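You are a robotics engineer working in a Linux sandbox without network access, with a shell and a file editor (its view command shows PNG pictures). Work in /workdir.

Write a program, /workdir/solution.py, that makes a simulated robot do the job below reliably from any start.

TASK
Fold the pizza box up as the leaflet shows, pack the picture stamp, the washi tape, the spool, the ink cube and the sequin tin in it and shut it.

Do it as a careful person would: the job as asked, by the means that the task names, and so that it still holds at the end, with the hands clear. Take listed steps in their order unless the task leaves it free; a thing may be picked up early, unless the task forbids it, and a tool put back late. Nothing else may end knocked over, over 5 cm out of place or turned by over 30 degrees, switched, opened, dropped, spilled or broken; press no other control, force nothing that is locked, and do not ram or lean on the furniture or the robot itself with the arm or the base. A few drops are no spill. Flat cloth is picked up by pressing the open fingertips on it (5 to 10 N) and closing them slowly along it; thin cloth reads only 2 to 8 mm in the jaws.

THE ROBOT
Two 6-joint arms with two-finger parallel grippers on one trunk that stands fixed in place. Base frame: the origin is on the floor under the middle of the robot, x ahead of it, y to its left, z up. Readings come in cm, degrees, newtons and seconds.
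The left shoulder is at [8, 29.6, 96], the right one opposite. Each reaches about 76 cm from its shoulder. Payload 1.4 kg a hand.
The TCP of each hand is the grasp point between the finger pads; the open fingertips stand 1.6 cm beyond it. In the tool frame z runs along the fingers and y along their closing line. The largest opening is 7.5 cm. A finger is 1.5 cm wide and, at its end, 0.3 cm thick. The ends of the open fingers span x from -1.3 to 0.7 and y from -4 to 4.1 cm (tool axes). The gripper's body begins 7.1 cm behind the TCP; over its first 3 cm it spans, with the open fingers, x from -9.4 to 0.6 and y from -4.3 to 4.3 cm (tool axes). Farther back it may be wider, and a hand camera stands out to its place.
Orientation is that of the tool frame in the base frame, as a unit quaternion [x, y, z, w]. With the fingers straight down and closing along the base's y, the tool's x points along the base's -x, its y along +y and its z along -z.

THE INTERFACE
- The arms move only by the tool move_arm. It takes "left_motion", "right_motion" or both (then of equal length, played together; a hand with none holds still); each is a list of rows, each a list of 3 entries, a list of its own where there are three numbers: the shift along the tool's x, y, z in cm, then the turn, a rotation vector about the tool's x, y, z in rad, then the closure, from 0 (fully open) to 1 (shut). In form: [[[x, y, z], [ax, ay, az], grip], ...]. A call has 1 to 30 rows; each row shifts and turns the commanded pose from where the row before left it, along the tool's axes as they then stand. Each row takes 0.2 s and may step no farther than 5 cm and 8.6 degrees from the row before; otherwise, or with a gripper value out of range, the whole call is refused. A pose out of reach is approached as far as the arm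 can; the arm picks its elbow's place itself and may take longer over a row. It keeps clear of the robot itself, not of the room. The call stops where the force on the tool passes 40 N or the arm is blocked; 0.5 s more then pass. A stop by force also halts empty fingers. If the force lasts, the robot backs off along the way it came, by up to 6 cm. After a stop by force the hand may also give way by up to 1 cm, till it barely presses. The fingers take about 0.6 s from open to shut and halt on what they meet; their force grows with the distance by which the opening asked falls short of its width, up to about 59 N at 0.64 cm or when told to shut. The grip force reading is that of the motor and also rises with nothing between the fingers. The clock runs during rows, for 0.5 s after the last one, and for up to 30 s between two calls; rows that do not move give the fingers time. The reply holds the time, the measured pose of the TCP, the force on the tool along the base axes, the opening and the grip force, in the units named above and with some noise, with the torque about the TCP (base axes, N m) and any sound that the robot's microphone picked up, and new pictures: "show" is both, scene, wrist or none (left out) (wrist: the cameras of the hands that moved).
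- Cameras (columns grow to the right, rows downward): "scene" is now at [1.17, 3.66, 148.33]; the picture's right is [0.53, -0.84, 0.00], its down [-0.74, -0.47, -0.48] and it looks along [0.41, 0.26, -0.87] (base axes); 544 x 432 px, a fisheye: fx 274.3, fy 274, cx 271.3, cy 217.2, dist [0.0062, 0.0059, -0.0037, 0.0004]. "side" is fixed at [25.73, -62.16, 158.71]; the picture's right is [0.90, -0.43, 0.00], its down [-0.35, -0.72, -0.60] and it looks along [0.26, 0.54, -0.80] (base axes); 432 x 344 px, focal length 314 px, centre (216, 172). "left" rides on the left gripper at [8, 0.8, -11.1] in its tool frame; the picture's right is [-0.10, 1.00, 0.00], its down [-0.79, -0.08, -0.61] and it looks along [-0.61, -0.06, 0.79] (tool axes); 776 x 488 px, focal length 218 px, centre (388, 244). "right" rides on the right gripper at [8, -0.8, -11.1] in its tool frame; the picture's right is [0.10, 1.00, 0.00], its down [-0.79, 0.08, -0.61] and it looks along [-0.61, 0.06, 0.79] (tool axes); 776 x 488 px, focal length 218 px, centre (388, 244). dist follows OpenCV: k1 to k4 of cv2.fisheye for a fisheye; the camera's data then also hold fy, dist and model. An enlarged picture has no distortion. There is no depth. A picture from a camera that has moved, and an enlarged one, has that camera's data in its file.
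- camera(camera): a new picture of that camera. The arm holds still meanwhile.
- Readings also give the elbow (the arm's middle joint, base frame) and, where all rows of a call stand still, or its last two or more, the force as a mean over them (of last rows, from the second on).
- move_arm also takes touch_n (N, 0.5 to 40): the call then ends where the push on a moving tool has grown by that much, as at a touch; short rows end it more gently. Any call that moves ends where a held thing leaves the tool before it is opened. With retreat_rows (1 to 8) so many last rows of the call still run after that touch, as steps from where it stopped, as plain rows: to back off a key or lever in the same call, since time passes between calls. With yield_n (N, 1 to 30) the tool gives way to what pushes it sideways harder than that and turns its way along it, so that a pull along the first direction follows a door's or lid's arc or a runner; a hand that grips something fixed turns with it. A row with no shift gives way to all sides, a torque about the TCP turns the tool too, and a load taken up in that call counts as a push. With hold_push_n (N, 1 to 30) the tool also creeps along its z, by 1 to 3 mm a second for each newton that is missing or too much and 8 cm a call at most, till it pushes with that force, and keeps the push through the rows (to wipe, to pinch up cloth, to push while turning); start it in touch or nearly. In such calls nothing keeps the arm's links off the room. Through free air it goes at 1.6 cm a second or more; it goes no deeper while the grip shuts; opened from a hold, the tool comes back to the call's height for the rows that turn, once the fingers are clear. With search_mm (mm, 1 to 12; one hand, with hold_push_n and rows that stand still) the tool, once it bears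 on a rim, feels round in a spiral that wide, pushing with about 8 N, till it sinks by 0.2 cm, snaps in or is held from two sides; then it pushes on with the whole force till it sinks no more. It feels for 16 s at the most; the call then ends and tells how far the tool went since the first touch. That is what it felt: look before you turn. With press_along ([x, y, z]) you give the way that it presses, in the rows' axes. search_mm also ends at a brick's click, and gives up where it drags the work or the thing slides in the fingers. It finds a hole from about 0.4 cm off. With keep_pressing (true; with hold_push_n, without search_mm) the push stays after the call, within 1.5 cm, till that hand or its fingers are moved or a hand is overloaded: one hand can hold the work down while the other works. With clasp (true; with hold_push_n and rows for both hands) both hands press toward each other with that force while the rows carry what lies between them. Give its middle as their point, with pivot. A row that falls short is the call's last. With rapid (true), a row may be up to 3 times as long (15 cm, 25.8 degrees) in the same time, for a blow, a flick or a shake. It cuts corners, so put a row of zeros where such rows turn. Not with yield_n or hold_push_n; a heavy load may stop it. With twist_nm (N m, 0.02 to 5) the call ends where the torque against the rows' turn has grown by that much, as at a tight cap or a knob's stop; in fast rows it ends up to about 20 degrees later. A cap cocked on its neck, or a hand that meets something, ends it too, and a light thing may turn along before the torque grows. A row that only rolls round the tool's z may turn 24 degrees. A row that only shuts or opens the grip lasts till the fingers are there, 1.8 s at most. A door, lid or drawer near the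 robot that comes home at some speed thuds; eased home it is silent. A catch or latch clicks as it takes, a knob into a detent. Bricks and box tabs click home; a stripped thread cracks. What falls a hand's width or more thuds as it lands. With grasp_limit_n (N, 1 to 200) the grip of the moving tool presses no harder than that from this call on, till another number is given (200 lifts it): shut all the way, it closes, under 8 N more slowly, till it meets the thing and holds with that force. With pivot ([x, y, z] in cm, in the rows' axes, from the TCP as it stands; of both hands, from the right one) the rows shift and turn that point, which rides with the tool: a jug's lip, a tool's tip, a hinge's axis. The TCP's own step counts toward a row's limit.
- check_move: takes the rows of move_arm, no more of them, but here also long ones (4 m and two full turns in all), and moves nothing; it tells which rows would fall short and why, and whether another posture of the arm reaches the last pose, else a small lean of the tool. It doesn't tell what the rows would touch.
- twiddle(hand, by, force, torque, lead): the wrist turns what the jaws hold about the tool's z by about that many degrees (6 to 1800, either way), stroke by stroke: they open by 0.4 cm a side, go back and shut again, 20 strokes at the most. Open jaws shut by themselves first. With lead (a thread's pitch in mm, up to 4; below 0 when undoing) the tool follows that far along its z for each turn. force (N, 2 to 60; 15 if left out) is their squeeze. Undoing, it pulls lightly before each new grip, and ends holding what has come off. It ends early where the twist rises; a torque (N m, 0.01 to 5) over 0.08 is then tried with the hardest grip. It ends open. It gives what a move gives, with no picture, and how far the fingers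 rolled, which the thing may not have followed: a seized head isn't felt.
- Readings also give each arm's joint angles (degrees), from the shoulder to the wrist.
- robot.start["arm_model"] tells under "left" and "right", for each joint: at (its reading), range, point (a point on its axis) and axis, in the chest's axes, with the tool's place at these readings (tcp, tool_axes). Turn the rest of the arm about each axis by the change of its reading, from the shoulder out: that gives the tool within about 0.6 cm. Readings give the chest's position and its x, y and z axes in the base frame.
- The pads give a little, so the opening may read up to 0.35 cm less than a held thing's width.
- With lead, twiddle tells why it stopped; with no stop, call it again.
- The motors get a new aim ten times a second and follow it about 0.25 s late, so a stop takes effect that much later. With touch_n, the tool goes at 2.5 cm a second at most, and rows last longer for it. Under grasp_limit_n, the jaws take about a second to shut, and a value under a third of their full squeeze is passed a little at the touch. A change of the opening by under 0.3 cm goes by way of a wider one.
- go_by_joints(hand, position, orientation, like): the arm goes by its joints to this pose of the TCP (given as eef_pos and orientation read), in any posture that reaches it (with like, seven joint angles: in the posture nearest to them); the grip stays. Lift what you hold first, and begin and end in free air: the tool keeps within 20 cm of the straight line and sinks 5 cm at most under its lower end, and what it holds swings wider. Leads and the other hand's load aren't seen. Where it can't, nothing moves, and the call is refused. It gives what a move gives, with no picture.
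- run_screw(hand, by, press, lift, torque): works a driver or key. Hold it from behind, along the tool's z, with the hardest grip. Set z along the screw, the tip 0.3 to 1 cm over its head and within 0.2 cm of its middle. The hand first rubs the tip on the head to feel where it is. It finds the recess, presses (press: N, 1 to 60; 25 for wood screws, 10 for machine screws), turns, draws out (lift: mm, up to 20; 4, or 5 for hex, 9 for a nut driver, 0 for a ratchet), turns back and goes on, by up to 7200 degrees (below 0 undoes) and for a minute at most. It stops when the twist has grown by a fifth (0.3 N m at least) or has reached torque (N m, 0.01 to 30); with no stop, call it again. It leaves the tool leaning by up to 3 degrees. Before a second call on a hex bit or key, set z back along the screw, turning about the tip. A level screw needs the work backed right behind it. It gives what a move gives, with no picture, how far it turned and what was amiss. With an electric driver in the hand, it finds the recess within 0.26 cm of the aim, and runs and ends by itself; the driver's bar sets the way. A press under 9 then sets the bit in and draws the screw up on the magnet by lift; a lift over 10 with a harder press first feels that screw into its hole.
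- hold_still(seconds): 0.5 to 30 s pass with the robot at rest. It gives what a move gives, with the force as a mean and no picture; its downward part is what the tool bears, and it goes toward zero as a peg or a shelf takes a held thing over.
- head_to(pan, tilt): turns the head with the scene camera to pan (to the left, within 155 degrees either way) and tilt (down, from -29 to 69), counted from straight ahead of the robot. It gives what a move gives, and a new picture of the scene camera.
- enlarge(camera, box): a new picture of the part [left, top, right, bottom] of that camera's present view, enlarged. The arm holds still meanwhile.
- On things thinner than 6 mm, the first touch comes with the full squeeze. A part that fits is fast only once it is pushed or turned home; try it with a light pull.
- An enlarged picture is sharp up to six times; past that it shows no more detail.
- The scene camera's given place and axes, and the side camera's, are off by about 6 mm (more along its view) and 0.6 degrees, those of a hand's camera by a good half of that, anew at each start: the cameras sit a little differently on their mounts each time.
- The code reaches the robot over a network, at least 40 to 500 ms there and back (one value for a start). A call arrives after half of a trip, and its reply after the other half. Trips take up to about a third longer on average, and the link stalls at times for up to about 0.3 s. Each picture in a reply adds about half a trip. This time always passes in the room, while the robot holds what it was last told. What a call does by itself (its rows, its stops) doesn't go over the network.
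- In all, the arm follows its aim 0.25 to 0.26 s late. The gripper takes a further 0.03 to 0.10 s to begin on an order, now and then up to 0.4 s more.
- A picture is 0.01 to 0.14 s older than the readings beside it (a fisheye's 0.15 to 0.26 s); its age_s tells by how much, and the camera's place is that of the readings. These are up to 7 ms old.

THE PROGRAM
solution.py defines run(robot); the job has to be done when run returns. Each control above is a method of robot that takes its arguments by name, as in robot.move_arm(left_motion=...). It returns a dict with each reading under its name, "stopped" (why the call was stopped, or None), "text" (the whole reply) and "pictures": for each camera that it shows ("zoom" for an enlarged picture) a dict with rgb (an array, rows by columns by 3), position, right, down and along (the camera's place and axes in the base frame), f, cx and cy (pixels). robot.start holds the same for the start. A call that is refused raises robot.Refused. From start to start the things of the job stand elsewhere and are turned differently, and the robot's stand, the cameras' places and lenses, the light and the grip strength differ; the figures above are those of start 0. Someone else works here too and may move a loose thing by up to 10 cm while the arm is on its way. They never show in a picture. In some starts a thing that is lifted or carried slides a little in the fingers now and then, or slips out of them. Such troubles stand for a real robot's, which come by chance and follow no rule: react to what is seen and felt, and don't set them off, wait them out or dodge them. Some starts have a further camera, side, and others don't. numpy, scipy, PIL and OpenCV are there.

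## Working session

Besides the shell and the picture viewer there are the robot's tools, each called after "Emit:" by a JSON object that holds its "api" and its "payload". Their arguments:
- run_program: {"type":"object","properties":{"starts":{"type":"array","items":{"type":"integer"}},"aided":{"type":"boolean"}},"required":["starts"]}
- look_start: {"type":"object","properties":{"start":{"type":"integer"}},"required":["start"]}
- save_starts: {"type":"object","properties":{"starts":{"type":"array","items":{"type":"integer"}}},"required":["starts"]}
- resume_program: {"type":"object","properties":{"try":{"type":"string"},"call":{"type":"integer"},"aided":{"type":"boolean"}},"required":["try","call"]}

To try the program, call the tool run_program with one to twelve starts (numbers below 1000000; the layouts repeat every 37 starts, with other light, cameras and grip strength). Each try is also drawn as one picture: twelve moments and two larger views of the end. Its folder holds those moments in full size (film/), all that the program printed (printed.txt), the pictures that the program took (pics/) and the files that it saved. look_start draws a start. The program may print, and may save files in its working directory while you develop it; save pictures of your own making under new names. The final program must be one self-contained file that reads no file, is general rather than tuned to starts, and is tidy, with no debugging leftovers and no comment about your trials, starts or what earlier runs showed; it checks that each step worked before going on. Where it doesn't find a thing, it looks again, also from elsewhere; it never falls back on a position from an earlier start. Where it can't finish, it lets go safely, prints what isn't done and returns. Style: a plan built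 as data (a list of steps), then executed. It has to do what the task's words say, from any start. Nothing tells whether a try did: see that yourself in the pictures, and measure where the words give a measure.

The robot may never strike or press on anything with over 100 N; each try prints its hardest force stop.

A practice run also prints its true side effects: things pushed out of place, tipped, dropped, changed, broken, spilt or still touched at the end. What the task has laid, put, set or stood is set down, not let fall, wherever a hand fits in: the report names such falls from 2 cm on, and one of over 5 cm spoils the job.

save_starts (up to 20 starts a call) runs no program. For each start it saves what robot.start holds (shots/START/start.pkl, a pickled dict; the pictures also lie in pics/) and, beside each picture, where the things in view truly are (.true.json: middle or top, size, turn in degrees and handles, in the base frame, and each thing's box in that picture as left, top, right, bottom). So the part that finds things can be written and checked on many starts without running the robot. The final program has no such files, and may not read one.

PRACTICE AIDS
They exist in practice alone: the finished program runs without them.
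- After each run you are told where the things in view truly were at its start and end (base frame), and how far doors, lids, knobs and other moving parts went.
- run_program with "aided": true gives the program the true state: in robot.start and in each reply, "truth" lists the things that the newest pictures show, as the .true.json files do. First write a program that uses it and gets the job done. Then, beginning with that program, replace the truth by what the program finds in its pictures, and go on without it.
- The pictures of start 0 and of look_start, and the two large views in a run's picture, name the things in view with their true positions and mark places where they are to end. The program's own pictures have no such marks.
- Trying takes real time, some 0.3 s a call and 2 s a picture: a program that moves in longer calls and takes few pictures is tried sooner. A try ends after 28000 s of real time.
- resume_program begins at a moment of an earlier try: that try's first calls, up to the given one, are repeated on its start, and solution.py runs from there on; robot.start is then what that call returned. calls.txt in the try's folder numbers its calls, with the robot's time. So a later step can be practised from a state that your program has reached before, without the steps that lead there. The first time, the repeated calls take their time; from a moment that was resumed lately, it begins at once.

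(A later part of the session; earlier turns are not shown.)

```bash
cd /workdir && cat src/e_reach.py src/c_fit.py
```

```text
# What can be reached, and where the box has to stand for it.

HAND_CORNERS = np.array([(x, s * y, -h) for x, y, h in ((0, 4.2, 0), (-9.7, 5, 8.2), (0.6, 6, 7.5), (10, 3, 12),
                                                        (-4.5, 4, 22)) for s in (1, -1)], float)

HAND_BALLS = np.array([(0, 0, -2.5, 3.8), (-3, 0, -10, 6.5), (8, 0, -13.5, 3.8), (-4.6, 0, -18, 7.6), (-6, 0, -25, 7)])

# One way to do a task: its settings, its poses for a box at the origin, the ways in which the other hand may
# steady the box meanwhile (None if it need not), and the arms that may take it.
Way = namedtuple("Way", "key poses cost rests arms", defaults=[None, ("left", "right")])


def hand_gap(poses, other):
    """The least gap between a hand at any of the poses and the other hand."""
    balls = np.array([tip + HAND_BALLS[:, :3] @ turn.T for tip, turn, _ in (other, *poses)])
    radii = HAND_BALLS[:, 3]
    return (np.linalg.norm(balls[1:, :, None] - balls[0], axis=-1) - radii[:, None] - radii).min()


def clashes(points, pose, margin=0.0):
    """How many of the points lie in the hand."""
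    tip, turn, width = pose
    x, y, z = ((points - tip) @ turn).T
    y, h = abs(y), -z
    beyond_pad = y - width / 2
    finger = [h, 8.7 - h, x + 0.9 + 0.87 * h, 0.9 - x, beyond_pad, 0.6 + 0.27 * h - beyond_pad]
    palm = [h - 8, 21 - h, x + 10, 1.5 - x, 5.2 - y]
    camera = [h - 11.3, 17 - h, x, 10.7 - x, 3.5 - y]
    return int(np.any([np.min(part, 0) > -margin for part in (finger, palm, camera)], 0).sum())


def raised_edges(box, *but):
    points = box.carry(MARK_AT, MARK_PANEL)
    return points[(points[:, 2] > TABLE + 1) & ~np.isin(MARK_PANEL, [NAMES.index(name) for name in but])]


def place_of(box):
    return vec(box["x"], box["y"], box["yaw"])


def placed(box, place):
    return box.but(dict(zip(("x", "y", "yaw"), place)))


def spread(places, points):
    """The turn of each place, and the points as they lie for a box at each place."""
    turns = Rotation.from_rotvec(np.radians(places[:, 2:]) * Z).as_matrix()
    return turns, points @ turns.transpose(0, 2, 1) + (places * (1, 1, 0))[:, None]


class Room:
    """The free strip of the table, from its near edge to what stands behind, and the goods board in it."""

    def __init__(self, near, far, board):
        self.near, self.far, self.board = near, far, board

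    def off_board(self, points):
        x, y, yaw = self.board
        return (abs(((points - (x, y, 0)) @ spin(Z * yaw))[..., :2]) - BOARD / 2).max(-1)

    def bare(self, points):
        """Whether nothing but the table and the box can show at these points."""
        return (points[..., 0] > self.near + 2) & (self.off_board(points) > 2)

    def box_room(self, box, places):
        """The least clearance of the box at each place, from the table's edge too."""
        corners = np.vstack([np.c_[PANELS[name][3], np.zeros(len(PANELS[name][3]))] @ turn.T + shift
                             for name, (turn, shift) in box.frames().items()])
        _, points = spread(places, np.vstack([(0, 0, 0), (0, 6, 0), corners, box.carry(MARK_AT, MARK_PANEL)[::8]]))
        x, y = points[..., 0], points[..., 1]
        return np.min([x[:, :2].min(1) - self.near - 5, self.far - x.max(1), x.min(1) - 15, 68 - abs(y).max(1),
                       self.off_board(points).min(1)], 0)

    def reach(self, arm, poses, places):
        """For each place of the box, the margin in degrees with which the arm can take all the poses."""
        tips, turns, _ = (np.array(column) for column in zip(*poses))
        spins, at = spread(places, tips)
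        margin = arm.solve(*arm.as_read(at, spins[:, None] @ turns))[1].min(1)
        good = margin > -5
        if good.any():
            corners = (tips[:, None] + HAND_CORNERS @ turns.transpose(0, 2, 1)).reshape(-1, 3)
            height = corners[:, 2] - TABLE
            points = spread(places[good], corners)[1]
            room = np.minimum(self.far + 0.3 * height - points[..., 0], np.maximum(self.off_board(points), height - 4))
            on_table = np.where(tips[:, 2] < TABLE + 3.2, at[good, :, 0] - self.near + 2, np.inf)
            margin[good] = np.min([margin[good], 8 * room.min(1), 8 * on_table.min(1)], 0)
        return margin

    def options(self, arms, ways, places):
        """Yields each arm, way and rest of the other hand, with its margin at each place, less a share of its cost."""
        known = {}
        for (arm, other), way in product((arms, arms[::-1]), ways):
            if arm.name not in way.arms:
                continue
            margin = self.reach(arm, way.poses, places) - way.cost / 3
            if way.rests is None:
                yield margin, arm, way, None
            for rest in way.rests if way.rests and (margin > 0).any() else ():
                if (other, rest.key) not in known:
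                    known[other, rest.key] = self.reach(other, rest.poses, places) - rest.cost / 3
                between = heading(way.poses[0][0] - rest.poses[0][0]) + places[:, 2]
                uncrossed = 68 - abs(wrap(between - heading(arm.pivots[0] - other.pivots[0])))
                yield np.minimum(np.minimum(margin, known[other, rest.key]), uncrossed), arm, way, rest

    def best_reach(self, arms, ways, places):
        best = np.full(len(places), -60.0)
        for margin, *_ in self.options(arms, ways, places):
            best = np.maximum(best, margin)
        return best

    def choose(self, arms, ways, place, resting=None):
        """The arm, way and rest that suit best where the box stands; None if none will do."""
        def effort(arm, way):
            if resting and resting[:2] == (arm, way.key):
                return -3
            spins, tips = spread(place[None], way.poses[0][0][None])
            journey = abs(arm.solve(tips[0, 0], spins[0] @ way.poses[0][1])[0] - arm.joints).sum()
            return 0.7 * way.cost + np.nan_to_num(journey) ** 0.5 / 2

        scored = [(min(margin[0], 9) - effort(arm, way) - (effort(arms[arm is arms[0]], rest) if rest else 0),
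                   arm, way, rest) for margin, arm, way, rest in self.options(arms, ways, place[None]) if margin[0] > 0]
        return max(scored, key=lambda option: option[0])[1:] if scored else None

    def better_place(self, arms, box, wanted, needed, later):
        """A place that suits one of the wanted lists of ways, and many others; with the arm and hold to get there."""
        here, origin = place_of(box), placed(box, (0, 0, 0))
        moves = np.array(list(product(range(-22, 23, 2), range(-36, 37, 3), range(-110, 111, 10))), float)
        moves = moves[self.box_room(origin, here + moves) > 1.5]
        if needed:
            moves = moves[self.best_reach(arms, needed, here + moves) > 4]
        margins = np.array([self.best_reach(arms, ways, here + moves) for ways in wanted])
        moves, margins = moves[margins.max(0) > 3], margins[:, margins.max(0) > 3]
        if not len(moves):
            return None
        worth = margins.max(0).clip(0, 12) + margins.clip(0, 9).sum(0)
        worth -= 0.15 * np.hypot(*moves[:, :2].T) + 0.08 * abs(moves[:, 2])
        served = margins.min(0) > 3
        for ways in later:
            worth += served * 0.6 * self.best_reach(arms, ways, here + moves).clip(0, 9)
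        shares = np.linspace(0, 1, 5)
        least = min(0.5, self.box_room(origin, here[None])[0] - 0.5)
        free = np.all([self.box_room(origin, here + share * moves) > least for share in np.linspace(0, 1, 9)], 0)
        order = np.argsort(-worth[free])[:400]
        order = np.union1d(order, np.flatnonzero(moves[free, 2] == 0))
        moves, worth = moves[free][order], worth[free][order]
        options = []
        for way, arm in product(holds(origin) if len(moves) else [], arms):
            if self.reach(arm, way.poses, here[None])[0] > 2:
                margin = np.min([self.reach(arm, way.poses, here + share * moves) for share in shares], 0)
                able = (margin > 2) & ((way.key[0] != "press") | (moves[:, 2] == 0))
                total = np.where(able, worth + 0.3 * margin.clip(0, 10) - 0.3 * way.cost, -np.inf)
                if able.any():
                    options.append((total.max(), arm, way, here + moves[total.argmax()]))
        return max(options, key=lambda option: option[0])[1:] if options else None


class Pinch:
    """Poses of a hand whose jaws close across a crease that lies on the table.

    Places are given outward from the crease and up from the card; a roll lifts the outer finger.
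    """

    def __init__(self, box, name, station, flip, pitch, roll):
        _, at, out, _ = PANELS[name]
        self.roll = roll
        self.out = box.way(*out)
        self.along = np.cross(Z, self.out)
        self.crease = box.point(at[0], at[1], CARD + 0.6 * abs(sin(pitch))) + self.along * station
        self.upright = hand_turn(heading(self.out) + 90 * flip) @ spin(-Y * pitch)

    def inner(self, x, z, roll=0.0, width=WIDEST):
        """The pose with the inner fingertip at this place."""
        turn = spin(-self.along * roll)
        tip = self.crease + self.out * x + Z * (z + 0.3 * max(0, sin(roll))) + turn @ self.out * width / 2
        return tip, turn @ self.upright, width

    def outer(self, x, z, roll=0.0, width=WIDEST):
        return self.inner(x - width * cos(roll), z - width * sin(roll), roll, width)

    def middle(self, x, z, roll=0.0, width=WIDEST):
        return self.inner(x - width / 2 * cos(roll), z - width / 2 * sin(roll), roll, width)

    def place(self, point):
        return (point - self.crease) @ self.out, point[2] - TABLE - CARD


def pinch_ways(box, name, stations, poses, but, pitches=(0, 15, 28), rolls=(0,)):
    """The ways to work across a crease; poses(pinch) are those that count, and the panels in but may be touched."""
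    edges, ways = raised_edges(box, *but), []
    for key in product(stations, (1, -1), pitches, rolls):
        taken = poses(Pinch(box, name, *key))
        cost = 0.5 * abs(key[0]) + 0.1 * (key[2] + abs(key[3]))
        ways.append(Way(key, taken, cost + max(clashes(edges, pose) for pose in taken)))
    return ways


def presses(box, spots, width=5.0, leans=(0, 22, 36), changes=()):
    """The ways to press a flat panel to the table, clear of the panels through all changes. Poses: over it, on it."""
    edges, ways = np.vstack([raised_edges(box.but(change)) for change in ({}, *changes)]), []
    for (x, y), yaw, lean in product(spots, range(0, 360, 30), leans):
        poses = [(box.point(x, y, z + 0.6 * sin(lean)), hand_turn(yaw, lean, yaw), width) for z in (7, CARD)]
        if not clashes(edges, poses[1], 0.7):
            ways.append(Way(("press", x, y, yaw, lean), poses, 0.1 * lean + 0.2 * abs(x)))
    return ways


def clamps(box, pitches):
    """The ways to hold the box by an upright wall. Poses: over it, on it."""
    ways = []
    for name in ("right side", "left side", "front"):
        angle, middle = box[name], 0.33 * (name == "front")
        if 70 < angle < 100 and (name != "front" or box["top"] > 85):
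            def poses(pinch):
                return [pinch.middle(r * cos(angle) - middle, r * sin(angle), angle - 90, 3.4) for r in (7.5, 3.2)]
            ways += [way._replace(key=(name, *way.key))
                     for way in pinch_ways(box, name, (-3, 0, 3), poses, (name, "top", "inner"), pitches)]
    return ways


def steadied(ways, rests, until=None):
    """The ways, each with those rests of the other hand that keep clear of its poses, up to the given one."""
    return [way._replace(rests=[rest for rest in rests if hand_gap(way.poses[:until], rest.poses[1]) > 0.5])
            for way in ways]


def holds(box):
    """The ways to move the box: to press on a flat panel and slide it, or to carry it by a wall."""
    slides = presses(box, ((0, 0), (0, 22), (5, 0), (-5, 0)), 2.0, (0, 25)) if box["top"] < 45 else []
    return [way._replace(cost=way.cost + 6) for way in slides] + clamps(box, (0, 25))


# Fitting the box's edges to pictures.


class Sight:
    """A picture made ready for fitting: where it shows card, where the dark robot, and where any edge."""

    def __init__(self, pic, box, room=None):
        self.pic = pic
        self.logs = np.log(cv2.GaussianBlur(pic["rgb"].astype(np.float32), (0, 0), 0.7) + 10)
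        warmth, light = self.logs[..., 0] - self.logs[..., 2], self.logs[..., 1]
        on_card = (self.outline(box, pic) > 0) & (warmth > 0.3)
        card, lit = (np.median(warmth[on_card]), np.percentile(light[on_card], 80)) if on_card.any() else (0.55, 5)
        self.brown = np.clip((warmth - card + 0.27) / 0.12, -1, 1)
        dark = ((self.brown < 0) & (light < lit - 0.65)).astype(np.uint8)
        self.free = 1 - cv2.dilate(cv2.erode(dark, np.ones((7, 7))), np.ones((13, 13))).astype(np.float32)
        self.gain = self.brown * self.free
        if room:
            rows, columns = np.indices(warmth.shape)[..., None]
            rays = ray(pic, columns, rows)
            points = pic["position"] + rays * (TABLE - pic["position"][2]) / np.minimum(rays[..., 2:], -1e-3)
            self.gain[~room.bare(points) & (self.gain > 0)] = 0

    @staticmethod
    def outline(box, camera):
        """The pixels that the box covers."""
        mask = np.zeros(camera["rgb"].shape[:2], np.uint8)
        points = box.carry(np.vstack([MARK_AT + Z * CARD / 2, MARK_AT - Z * CARD / 2]), np.tile(MARK_PANEL, 2))
        uv = (project(camera, points) * 4).round().astype(np.int32)
        ahead = np.where((points - camera["position"]) @ camera["along"] > 1, np.tile(MARK_PANEL, 2), -1)
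        for panel in set(ahead) - {-1}:
            cv2.fillConvexPoly(mask, cv2.convexHull(uv[ahead == panel]), 1, shift=2)
        return mask

    def marks(self, box, camera):
        """The edge marks in view: flat place, panel, normal in the picture, weight, and whether card lies beyond."""
        eye, middle = camera["position"], box.carry(MARK_AT, MARK_PANEL)
        face, cut = (((box.carry(MARK_AT + way, MARK_PANEL) - middle) * (eye - middle)).sum(1) for way in (Z, MARK_OUT))
        bend = np.array([0.0] + [box[name] for name in CREASES])[np.maximum(MARK_PANEL, MARK_BEYOND)]
        border, rim = np.sign(face)[:, None] * CARD / 2, MARK_BEYOND < 0
        mitre = np.where(rim, 0, np.tan(np.radians(bend.clip(-90, 90) / 2)))[:, None] * MARK_OUT
        near, far = rim | (abs(bend) > 25), rim & (cut > 0)
        flat = np.vstack([(MARK_AT + border * (Z - mitre))[near], (MARK_AT - border * Z)[far]])
        out, panel = (np.concatenate([column[near], column[far]]) for column in (MARK_OUT, MARK_PANEL))
        points = box.carry(flat, panel)
        uv, ahead, inward = (project(camera, box.carry(flat + way, panel))
                             for way in (0, 0.1 * np.cross(Z, out), -0.1 * out))
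        normal = unit((ahead - uv)[:, ::-1] * (1, -1))
        normal *= np.sign(((uv - inward) * normal).sum(1))[:, None]
        others = np.arange(len(NAMES)) != panel[:, None]
        hidden = ((box.crossings(eye, points, 0.05) < -0.3) & others).any(1)
        beside = points + 0.2 * (normal[:, :1] * camera["right"] + normal[:, 1:] * camera["down"])
        on_card = (~np.isnan(box.crossings(eye, beside, 0.1)) & others).any(1)
        on_card[:near.sum()] |= far[near]
        keep = ~hidden & ((points - eye) @ camera["along"] > 2) & (sample(self.free, uv[None])[0] > 0.99)
        crowd = np.exp(-((uv[keep, None] - uv[keep]) ** 2).sum(-1) / 60).sum(1)
        return flat[keep], panel[keep], normal[keep], 1 / crowd, on_card[keep]

    def profiles(self, uv, normal, on_card, reach):
        """For each mark and each step along its normal, how much the picture looks like its edge (0 to 1)."""
        steps = np.arange(-reach - 3, reach + 4.0)[:, None]
        lines = [uv[:, None] + steps * normal[:, None] + k * normal[:, None, ::-1] * (1, -1) for k in (-3, -1, 1, 3)]
        logs = np.array([sample(self.logs, line) for line in lines])
        brown, free = (np.mean([sample(image, line) for line in lines], 0) for image in (self.brown, self.free))
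        contrast = abs(logs[:, :, 4:-2] - logs[:, :, 2:-4]).max(-1).mean(0)
        edge = contrast ** 3 / (contrast ** 3 + 0.11 ** 3) * (0.75 + 0.25 * np.minimum(1, 2 * contrast))
        before, after = (brown[:, :-6] + brown[:, 1:-5]) / 2, (brown[:, 5:-1] + brown[:, 6:]) / 2
        suits = np.where(on_card[:, None], 0.45 + 0.3 * np.maximum(before, after), 0.5 + 0.3 * before - 0.2 * after)
        return edge * suits * (free[:, 3:-3] > 0.99)

    def evidence(self, box, camera):
        """How well the picture bears the box out: card and edges where it has them count for it, else against."""
        flat, panel, normal, weight, on_card = self.marks(box, camera)
        if len(flat) < 12:
            return -50.0, {}
        found = self.profiles(project(camera, box.carry(flat, panel)), normal, on_card, 2).max(1)
        match = {NAMES[i]: np.average(found[panel == i] > 0.3, weights=weight[panel == i]) for i in set(panel)}
        match["all"] = np.average(found > 0.3, weights=weight)
        return 2.5 * weight @ (found - 0.33) + self.gain[self.outline(box, camera) > 0].sum() / 120, match


class Fit:
    """The box and the camera's error that explain a picture best, starting from what was known with its doubts."""

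    def __init__(self, sight, box, about, error, doubt, loose):
        self.sight, self.base, self.about, self.names = sight, box, about, list(loose)
        self.known = np.r_[error, [box[name] for name in loose]]
        self.doubt = np.maximum(np.r_[doubt, list(loose.values())], 1e-3)
        self.values = self.known.copy()
        self.chance = np.random.default_rng(0)

    def state(self, values):
        return self.base.but(dict(zip(self.names, values[6:]))), shifted(self.sight.pic, self.about, values[:6])

    def surprise(self, values):
        return np.minimum(5 * np.log1p(((values - self.known) / self.doubt) ** 2 / 9), 45 / self.doubt).sum(-1)

    def worth(self, values):
        return self.sight.evidence(*self.state(values))[0] - self.surprise(values)

    def settle(self, values, spread, without=()):
        """Lets many guesses, spread around the values, slide onto the nearest edges, and returns the best."""
        marks = self.sight.marks(*self.state(values))
        flat, panel, normal, weight, on_card = (column[~np.isin(marks[1], hanging_on(without))] for column in marks)
        if len(flat) < 12:
            return values

        def pixels(guess):
            box, camera = self.state(guess)
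            return project(camera, box.carry(flat, panel))

        uv, reach = pixels(values), 60 if spread > 0.5 else 16
        slope = np.array([((pixels(values + 0.01 * e) - uv) * normal).sum(1) / 0.01 for e in np.eye(len(values))])
        profiles = self.sight.profiles(uv, normal, on_card, reach).astype(np.float32)
        peaks = profiles * (profiles >= cv2.dilate(profiles, np.ones((1, 3))))
        steps, rows = np.arange(-reach, reach + 1), np.arange(len(uv))
        pairs = (slope[:, None] * slope).reshape(-1, len(uv))
        guesses = values + spread * self.doubt * self.chance.normal(size=(1500 if spread > 0.5 else 30, len(values)))
        guesses[0] = values
        for width, count in ((6, 80), (4, 40), (2.5, 12), (1.7, 1)):
            scores = peaks[:, None] * np.exp(-0.5 * ((steps[:, None] - steps) / width) ** 2, dtype=np.float32)
            nearest = scores.argmax(2)
            for move in range(4):
                offsets = (guesses - values) @ slope
                peak = nearest[rows, (offsets + reach + 0.5).clip(0, 2 * reach).astype(int)]
                gaps = steps[peak] - offsets
                pull = weight * peaks[rows, peak] * np.exp(-0.5 * (gaps / width) ** 2)
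                if move == 0:
                    best = np.argsort(self.surprise(guesses) - 2.5 * pull.sum(1))[:count]
                    guesses, gaps, pull = guesses[best], gaps[best], pull[best]
                pull *= 2.5 / width ** 2
                matrix = (pull @ pairs.T).reshape(-1, len(values), len(values)) + np.diag(self.doubt ** -2)
                drift = (pull * gaps) @ slope.T - (guesses - self.known) / self.doubt ** 2
                guesses = guesses + np.linalg.solve(matrix, drift[..., None])[..., 0]
        return guesses[0]

    def scan(self, values, name, low, high):
        """The values with that angle of one crease which is worth most. The inner wall bends along with the top."""
        way = np.r_[np.zeros(6), [key == name or (name, key) == ("top", "inner") for key in self.names]]
        angles = np.arange(low, high, {"back": 1.2, "lid": 1.5, "front": 2.5, "top": 2.0}.get(name, 3.5))
        return max([values, *(np.where(way, angle, values) for angle in angles)], key=self.worth)

    def roam(self, shift, swivel):
        """Seeks a box that may have moved far, and goes on from the likeliest place."""
        def covered(guess):
            return self.sight.gain[self.sight.outline(*self.state(guess)) > 0].sum()

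        spread = np.r_[np.zeros(6), [{"x": shift, "y": shift, "yaw": swivel}.get(key, 0) for key in self.names]]
        guesses = [self.known] * 6
        for narrow in (1.0, 0.5, 0.25):
            more = np.repeat(guesses, 25, 0)
            guesses = sorted([*guesses, *(more + narrow * spread * self.chance.normal(size=more.shape))], key=covered)[-6:]
        settled = []
        for self.known in guesses:
            settled.append(self.settle(self.settle(self.known, 1.0), 1.0))
        self.values = max(settled, key=lambda guess: self.sight.evidence(*self.state(guess))[0])
        self.known = np.where(spread, self.values, self.known)

    def solve(self, spans):
        """Finds the place first, then each crease that may lie anywhere in a span, then all together."""
        values = self.settle(self.values, 1.0, spans)
        chained = any(PANELS[name][0] in spans for name in spans)
        for name in CREASES * (1 + chained):
            if name in spans:
                values = self.scan(values, name, *spans[name])
        self.values = self.settle(self.settle(values, 0.3), 0.1)
        box, camera = self.state(self.values)
        return box, self.values[:6], self.sight.evidence(box, camera)[1]
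```

```bash
cd /workdir && cat src/f_fold.py
```

```text
# The tasks of folding.

PAUSE = 5  # rows in a second


def springs_back(angle):
    """Where a crease comes to rest after it was held at this angle."""
    return max(0.0, 0.6 * (angle - 10))


class Task:
    """Tells the ways to do it, makes one attempt, and tells whether it is done."""

    attempts = 4

    def prepare(self, job):
        """Finds what the task has to know besides the box."""

    def next_ways(self, box):
        """Ways of which one should be within reach too before this task is begun."""

    def approach(self, job, arm, way, rest):
        job.steady(job.other(arm), rest)
        job.go(arm, job.in_room(way.poses[0]))
        job.look(arm)

    def check(self, job, arm, way):
        ways = self.ways(placed(job.box, (0, 0, 0)))
        job.go(arm, job.in_room(next((again for again in ways if again.key == way.key), way).poses[0]))
        job.look(arm)


class Fold(Task):
    """Bends a panel up until it rests at least at the given angle.

    The inner finger holds the card down beside the crease while the outer one lifts the panel's edge,
    a little more in each attempt, and at last lays it over so that it springs back upright.
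    """

    attempts = 12
    PRESS = 23

    def __init__(self, name, depth, least, over, stations=(-4, -2, 0, 2, 4)):
        self.name, self.depth, self.least, self.over, self.stations = name, depth, least, over, stations
        self.held, self.lifted_from, self.ease = 9, None, 0

    def angle(self, box):
        return box[self.name]

    def done(self, job):
        return self.angle(job.box) >= self.least

    def edge(self, box):
        """How far out and up the panel's edge lies."""
        return self.depth * cos(self.angle(box)), self.depth * sin(self.angle(box))

    def hover(self, box, pinch):
        x, z = self.edge(box)
        return pinch.outer(x + 0.7, max(z + 2, 4))

    def ways(self, box):
        def poses(pinch):
            first = [pinch.outer(self.depth + 0.6, 0, -8)] if self.angle(box) < 12 else []
            middle = [pinch.inner(-2, 0), pinch.inner(-2, 0, 30, 6)] if self.angle(box) < 48 else []
            last = [] if self.over is None else [pinch.inner(-4.5, 0), pinch.inner(-5, 0, 24, 3)]
            return [self.hover(box, pinch), *first, *middle, *last]
        return pinch_ways(box, self.name, self.stations, poses, (self.name,))

    def attempt(self, job, arm, key):
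        self.body, self.arm, self.pinch = job.body, arm, Pinch(job.box, self.name, *key)
        angle = self.angle(job.box)
        stops = self.body.stops
        self.body.move(arm, self.hover(job.box, self.pinch))
        flat = angle < 5 or self.lifted_from is not None and angle < min(12, self.lifted_from + 2)
        self.lifted_from = None if flat else angle
        inset, roll, reached = self.bite() if flat else self.lift(*self.edge(job.box))
        self.body.move(arm, self.press(inset, roll, (arm.width + WIDEST) / 2, 15, WIDEST),
                       self.press(inset, 0.75 * roll, WIDEST, 12), self.press(inset, 0.5 * roll, WIDEST, 6),
                       self.pinch.inner(-inset, 1))
        self.ease = min(12, self.ease + 4 * (self.body.stops > stops))
        job.expect(self.outcome(max(angle, springs_back(reached))))

    def outcome(self, angle):
        return {self.name: angle}

    def press(self, inset, roll, width, force=PRESS, squeeze_to=None):
        """The pose that presses the inner finger on the card, inset from the crease. A bent arm reads more force."""
        tip, turn, _ = self.pinch.inner(-inset, 0, roll, width)
        elbow = np.nan_to_num(self.arm.solve(tip, turn)[0][2])
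        force *= 1 - (self.ease + np.interp(elbow, (100, 125), (0, 6))) / self.PRESS
        return self.arm.pressing((tip, turn, width if squeeze_to is None else squeeze_to), -Z * force,
                                 self.pinch.crease - self.pinch.out * inset)

    def bite(self):
        """Butts the outer finger against the edge of the flat panel, squeezes and rolls."""
        arm, pinch, move, depth = self.arm, self.pinch, self.body.move, self.depth

        def finger():
            return pinch.place(arm.true(arm.tip, arm.turn)[0])[0] + WIDEST / 2 * cos(8)

        aim, low = depth - 1.1, -CARD - 0.05
        move(arm, pinch.outer(depth + 0.6, 1, -8))
        move(arm, *(pinch.outer(depth + 0.6, low + z, -8) for z in (0.6, 0.35, 0.15, 0)), pinch.outer(aim, low, -8), pace=0.7)
        for _ in range(2):
            if finger() > depth - 0.15:
                aim -= finger() - depth + 0.5
                move(arm, pinch.outer(aim, low - 0.05, -8))
        inset, tight = WIDEST - 0.1 - finger(), depth - 0.5
        move(arm, self.press(inset, -3, WIDEST, 27), swing=2)
        move(arm, *[self.press(inset, -3, WIDEST, 27, tight)] * 4, grasp_limit_n=18)
        inset -= (WIDEST - arm.width) / 2
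        move(arm, *[self.press(inset, roll, arm.width, 27, tight) for roll in (-1, 1, 3)],
             *[self.press(inset, 25, arm.width - 0.5, 27, tight)] * 2 * PAUSE, swing=2)
        return inset, 25, 33

    def lift(self, x, z):
        """Takes the raised edge at (x, z) on the outer finger and rolls it up, or over once it will slide."""
        arm, pinch, move = self.arm, self.pinch, self.body.move
        inset = min(self.depth + 0.5, WIDEST - 0.55 - x)

        def steep(roll):
            return np.degrees(np.arcsin(min(1, (z + inset * sin(roll)) / self.depth)))

        def rolled(roll):
            width = self.depth * cos(steep(roll)) + inset * cos(roll)
            return self.press(inset, roll, width, squeeze_to=min(6.05, width - 0.55))

        down = [pinch.inner(-inset, 1), pinch.inner(-inset, 0.3), self.press(inset, 0, WIDEST, 12),
                self.press(inset, 0, WIDEST)]
        if steep(0) > 48:
            move(arm, *down, self.press(inset, 12, WIDEST), swing=3, grasp_limit_n=14)
            return self.lay_over(inset, 20)
        move(arm, *down, *[self.press(inset, 0, 7, squeeze_to=6.4)] * 3, grasp_limit_n=11)
        if arm.squeeze > 4:
            inset += arm.width - 7
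        roll = next((roll for roll in (22, 26) if steep(roll) > 56), 30)
        slides = steep(roll) > 53
        move(arm, *map(rolled, (3, 10, 20)), *[rolled(roll)] * (1 if slides else 3 * PAUSE), swing=2.5)
        if slides:
            return self.lay_over(inset, min(20, roll + steep(roll) - 66))
        return inset, roll, roll + steep(roll)

    def lay_over(self, inset, roll):
        """Closes the jaws so that the outer finger lays the panel over, and holds it there while the crease sets."""
        arm, move = self.arm, self.body.move
        opening = min(arm.command[2], 6.9)
        move(arm, self.press(inset, roll, arm.width, squeeze_to=opening), swing=5)
        reached = min(self.over, 111 + np.degrees(np.arcsin(min(1, inset * cos(24) / self.depth))))
        radius, lead = min(2.6, 0.55 * inset), 0.8
        width = max(1.3, inset + radius * cos(reached) - 0.3)
        last = min(24, np.degrees(np.arctan2(radius * sin(reached), width)))
        count = int(max(0, opening - width) / 0.5) + 2
        closing = zip(np.linspace(roll, 24, count)[1:], np.linspace(opening, min(width, opening), count)[1:])
        move(arm, *[self.press(inset + lead, r, w + 0.4, squeeze_to=w) for r, w in closing],
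             *[self.press(inset + lead, last, width + 0.4, squeeze_to=min(width, opening))] * self.held * PAUSE,
             swing=3, grasp_limit_n=14)
        if reached == self.over:
            self.held = min(20, 2 * self.held + 2)
        return inset, last, reached


ON_LID = [(x, y) for x in (-4, 0, 4) for y in (18, 27)]
ON_FRONT = [(x, -15.8) for x in (-4, 0, 4)]
ON_CORNERS = [(x, -18) for x in (-5.8, 5.8)]


class PressSide(Task):
    """Presses a raised side far over by its edge, so that it springs back to upright and no farther."""

    attempts = 4

    def __init__(self, name):
        self.name, self.force = name, 20

    def done(self, job):
        return job.box[self.name] >= 86

    @staticmethod
    def on_arc(pinch, angle, radius=4.2):
        return pinch.outer(radius * cos(angle) + CARD / 2, radius * sin(angle), pinch.roll, 3.5)

    def ways(self, box):
        def poses(pinch):
            return [pinch.outer(3, 8, pinch.roll), *(self.on_arc(pinch, angle) for angle in (55, 150))]
        ways = pinch_ways(box, self.name, (-3, 0, 3), poses, (self.name,), rolls=(0, 18))
        swept = [{self.name: angle} for angle in range(60, 170, 20)]
        return steadied(ways, presses(box, ON_LID + ON_FRONT, changes=swept))

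    def attempt(self, job, arm, key):
        body, pinch, start = job.body, Pinch(job.box, self.name, *key), job.box[self.name] - 18
        beside = self.on_arc(pinch, start)
        body.move(arm, (beside[0] + 3 * Z, *beside[1:]), beside, grasp_limit_n=200)
        body.move(arm, *(self.on_arc(pinch, angle) for angle in np.linspace(start, 125, 7)), pace=0.8)
        body.bear_down(arm, [self.on_arc(pinch, angle) for angle in range(142, 166, 3)], -self.force * (Z + 0.35 * pinch.out))
        body.wait(10)
        body.move(arm, *(self.on_arc(pinch, angle) for angle in np.linspace(150, 72, 7)), pace=0.8)
        job.expect({self.name: 88, **{ear: job.box[ear] for ear in CREASES if PANELS[ear][0] == self.name}})
        self.force += 2


class TurnEar(Task):
    """Holds an ear from above and twists it in past the square, while the other hand steadies the box.

    An ear that is in already is held near its end, so that the finger leaves room to twist it farther.
    """

    attempts = 5

    def __init__(self, name, least, over):
        self.name, self.least, self.over = name, least, over
        self.side, self.at, self.out, _ = PANELS[name]

    def done(self, job):
        return job.box[self.name] > self.least

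    def sweep(self, box):
        return box[self.name], self.over if box[self.name] > 66 else 138

    def grip(self, box, flip, angle, rise=0.0, width=0.0):
        turned = box.but({self.name: angle, self.side: 90})
        radius, z = (4.7, 3.0) if box[self.name] > 66 else (4.3 if flip else 2.6, 2.4)
        x, y = np.sign(self.at[0]) * (8.15 + z + rise), self.at[1] + self.out[1] * radius
        yaw = heading(turned.way(*self.out, self.name)) + 180 * flip
        return turned.point(x, y, CARD / 2, self.name), hand_turn(yaw), width

    def ways(self, box):
        angles = np.linspace(*self.sweep(box), 5)
        ways = [Way(flip, [self.grip(box, flip, angles[0], 5, 4), *(self.grip(box, flip, a) for a in angles)], 2 * flip)
                for flip in (0, 1)]
        swept = [{self.name: angle} for angle in angles]
        return steadied(ways, presses(box, ON_LID + ON_FRONT, changes=swept) + presses(box, ON_CORNERS, 2, (34, 43), swept))

    def attempt(self, job, arm, flip):
        box, move = job.box, job.body.move
        start, over = self.sweep(box)
        rest = springs_back(over)
        move(arm, *(self.grip(box, flip, start, *how) for how in ((5, 4), (0, 4), (0, 0))), grasp_limit_n=200)
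        angles = [*np.arange(start, over, 8), *[over] * 4 * PAUSE, *np.linspace(over, rest, 9)]
        move(arm, *(self.grip(box, flip, angle) for angle in angles), swing=8.4)
        move(arm, *(self.grip(box, flip, rest, *how) for how in ((0, 0), (0, 2.5), (5, 2.5))))
        job.expect({self.name: rest})


FRONT_PARTS = ("front", "top", "inner")


class LiftEdge(Fold):
    """Bends the inner wall up a little, at the two creases of the wall's top."""

    def __init__(self):
        super().__init__("inner", 4.93, 6, None, (-2, 0, 2))

    def angle(self, box):
        return box["top"] + box["inner"]

    def outcome(self, angle):
        return {"top": angle / 4, "inner": angle / 4}


class RaiseFront(Task):
    """Lifts the edge of the inner wall, slips a finger under it and swings the whole front up against the ears."""

    name = "front wall"
    attempts = 15

    def __init__(self):
        self.lift, self.lifts_due = LiftEdge(), 2

    def done(self, job):
        return job.box["front"] > 38

    @staticmethod
    def on_arc(pinch, angle, radius):
        roll = np.interp(angle, (0, 30, 65, 92), (-40, -14, -8, pinch.roll))
        return pinch.outer(radius * cos(angle), radius * sin(angle) - CARD, roll, 3.5)

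    def next_ways(self, box):
        def poses(pinch):
            x, z = pinch.place(box.point(0, -19.35, 0, "inner"))
            return [pinch.outer(x + 1, z + 4, -30),
                    *(self.on_arc(pinch, angle, radius) for angle, radius in ((0, 11.7), (65, 9.4), (95, 9.4)))]
        ways = pinch_ways(box, "front", (-4, 0, 4), poses, FRONT_PARTS, rolls=(-8, -28))
        return steadied(ways, presses(box, ON_LID))

    def ways(self, box):
        return self.lift.ways(box) if self.lifts_due else self.next_ways(box)

    def attempt(self, job, arm, key):
        if self.lifts_due:
            self.lift.attempt(job, arm, key)
        else:
            self.swing(job, arm, key)

    def check(self, job, arm, way):
        super().check(job, arm, way)
        self.lifts_due = (self.lifts_due - 1) % 3 if job.box.point(0, -19.35, 0, "inner")[2] < TABLE + 1.3 else 0

    def swing(self, job, arm, key):
        box, move, pinch = job.box, job.body.move, Pinch(job.box, "front", *key)
        x, z = pinch.place(box.point(0, -19.35, 0, "inner"))
        low = max(-CARD + 0.05, z - 2.2)
        move(arm, *(pinch.outer(*at, -40, 3.5) for at in ((x + 1, z + 2), (x + 1, low), (x - 1.3, low))), pace=0.7)
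        first, radius = heading((x - 1.3, low + CARD)), np.hypot(x, z) - 1.4
        angles = [*np.linspace(first, 97, 24)[1:], *[97] * 6 * PAUSE, *np.linspace(97, 50, 8)]
        move(arm, *(self.on_arc(pinch, angle, radius) for angle in angles))
        move(arm, self.on_arc(pinch, 42, 11), self.on_arc(pinch, 52, 14))
        job.expect({"front": 45, "top": box["top"], "inner": box["inner"]})


class RollIn(Task):
    """Rolls the inner wall down over the ears: once to crease it, and again to press its tabs into their slots.

    For that the fingers pinch the double wall near one end, and the hand tips back till its body bears on the ridge.
    """

    name = "inner wall"
    attempts = 8

    def done(self, job):
        return job.body.clicks > 0

    @staticmethod
    def fold(box):
        return box["top"] + box["inner"]

    @staticmethod
    def poses(box, pinch):
        x, z = pinch.place(box.point(0, -17.8, 0, "inner"))
        return [pinch.middle(0, 13), pinch.inner(x + 1.3, z + 2, -20, 5), pinch.inner(-4, 6, -20, 5), pinch.inner(-1, 1, 0, 1)]

    def next_ways(self, box):
        return [Way(key, [*self.poses(box, Pinch(box, "front", *key))[1:], self.astride(box, key, -30, 0)], 0)
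                for key in ((-5.5, 1, 0, 0), (5.5, -1, 0, 0))]

    def ways(self, box):
        if self.fold(box) > 85:
            return [way._replace(poses=[Pinch(box, "front", *way.key).middle(0, 11), *way.poses])
                    for way in self.next_ways(box)]
        ways = pinch_ways(box, "front", (-3, 0, 3), lambda pinch: self.poses(box, pinch), NAMES)
        return steadied(ways, presses(box, ON_LID))

    def attempt(self, job, arm, key):
        box, body, pinch = job.box, job.body, Pinch(job.box, "front", *key)
        if self.fold(box) > 160:
            rolled = body.move(arm, pinch.middle(-0.4, 7, 0, 3), pinch.middle(-0.4, 0.3, 0, 3), pace=1)
        else:
            rolled = self.roll(body, arm, box, pinch)
        if rolled and self.fold(box) > 85:
            self.seat(body, arm, box, key)
        elif rolled:
            body.wait(6)
        if rolled:
            body.move(arm, *[pinch.middle(-0.4, 0.4, 0, 2.4)] * 4, pinch.middle(-0.4, 8, 0, 3), pace=1.5, grasp_limit_n=200)
        else:
            body.move(arm, pinch.middle(0, 11, -20))
        job.expect(LOCKED)
        if not body.clicks:
            job.expect({"front": 52, "top": 40, "inner": 60})

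    def roll(self, body, arm, box, pinch):
        """Leads the inner wall round with one finger, and clasps it against the front wall with the other."""
        def on_wall(front, fold, radius, gap=0.0):
            bent = box.but({"front": front, "top": 0.35 * fold, "inner": 0.65 * fold})
            return pinch.place(bent.point(0, -14.44 - radius, -gap, "inner"))

        def pushing(front, fold, radius=3.4, gap=0.0):
            x, z = on_wall(front, fold, radius, gap)
            return pinch.inner(x + 0.3, z, -20, 5.6)

        def clasping(fold):
            x, z = on_wall(88, fold, 3.6)
            roll = np.interp(fold, (125, 155), (-20, 0))
            return pinch.inner(x, z, roll, (np.interp(fold, (130, 155), (1.0, 0.4)) - x) / cos(roll))

        front, fold = box["front"], self.fold(box)
        if fold < 60:
            clear, upright = pushing(front, fold, 7, 1), [(front, fold), (92, fold + 10)]
        else:
            clear, upright = pushing(front, fold, gap=3), [(front + 3, fold + 8), (84, min(fold + 14, 122))]
        stages = [(np.interp(f, (45, 80), (92, 84)), f) for f in np.linspace(upright[1][1], 132, 10)]
        body.move(arm, clear, pushing(front, fold, gap=1), pace=1.5, grasp_limit_n=200)
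        body.move(arm, *(pushing(*stage) for stage in np.linspace(*upright, 6)), pace=0.6)
        return (body.move(arm, *(pushing(*stage) for stage in stages), pace=0.4)
                and body.move(arm, *map(clasping, (140, 150)), pinch.middle(-1.2, 0.3, 0, 3.0), pace=0.4)
                and all(body.move(arm, *[pinch.middle(CARD / 2 - width / 2, 0.25, 0, width)] * 3)
                        for width in (2.5, 2.0, 1.6, 1.2)))

    @staticmethod
    def astride(box, key, pitch, width):
        return Pinch(box, "front", *key[:2], pitch, 0).middle(-0.35, 0.5, 0, width)

    def seat(self, body, arm, box, key):
        body.move(arm, *[self.astride(box, key, -6, 0)] * PAUSE, self.astride(box, key, -18, 0), swing=3, grasp_limit_n=12)
        for pitch in range(-21, -38, -2):
            if not body.move(arm, *[self.astride(box, key, pitch, 0)] * 3) or arm.force[2] > (26 if body.clicks else 33):
                break
        body.move(arm, self.astride(box, key, -10, 0), swing=4)


LOCKED = {name: 90.0 for name in ("front", "top", "inner", "left side", "right side", "left front ear",
                                  "right front ear")}
```

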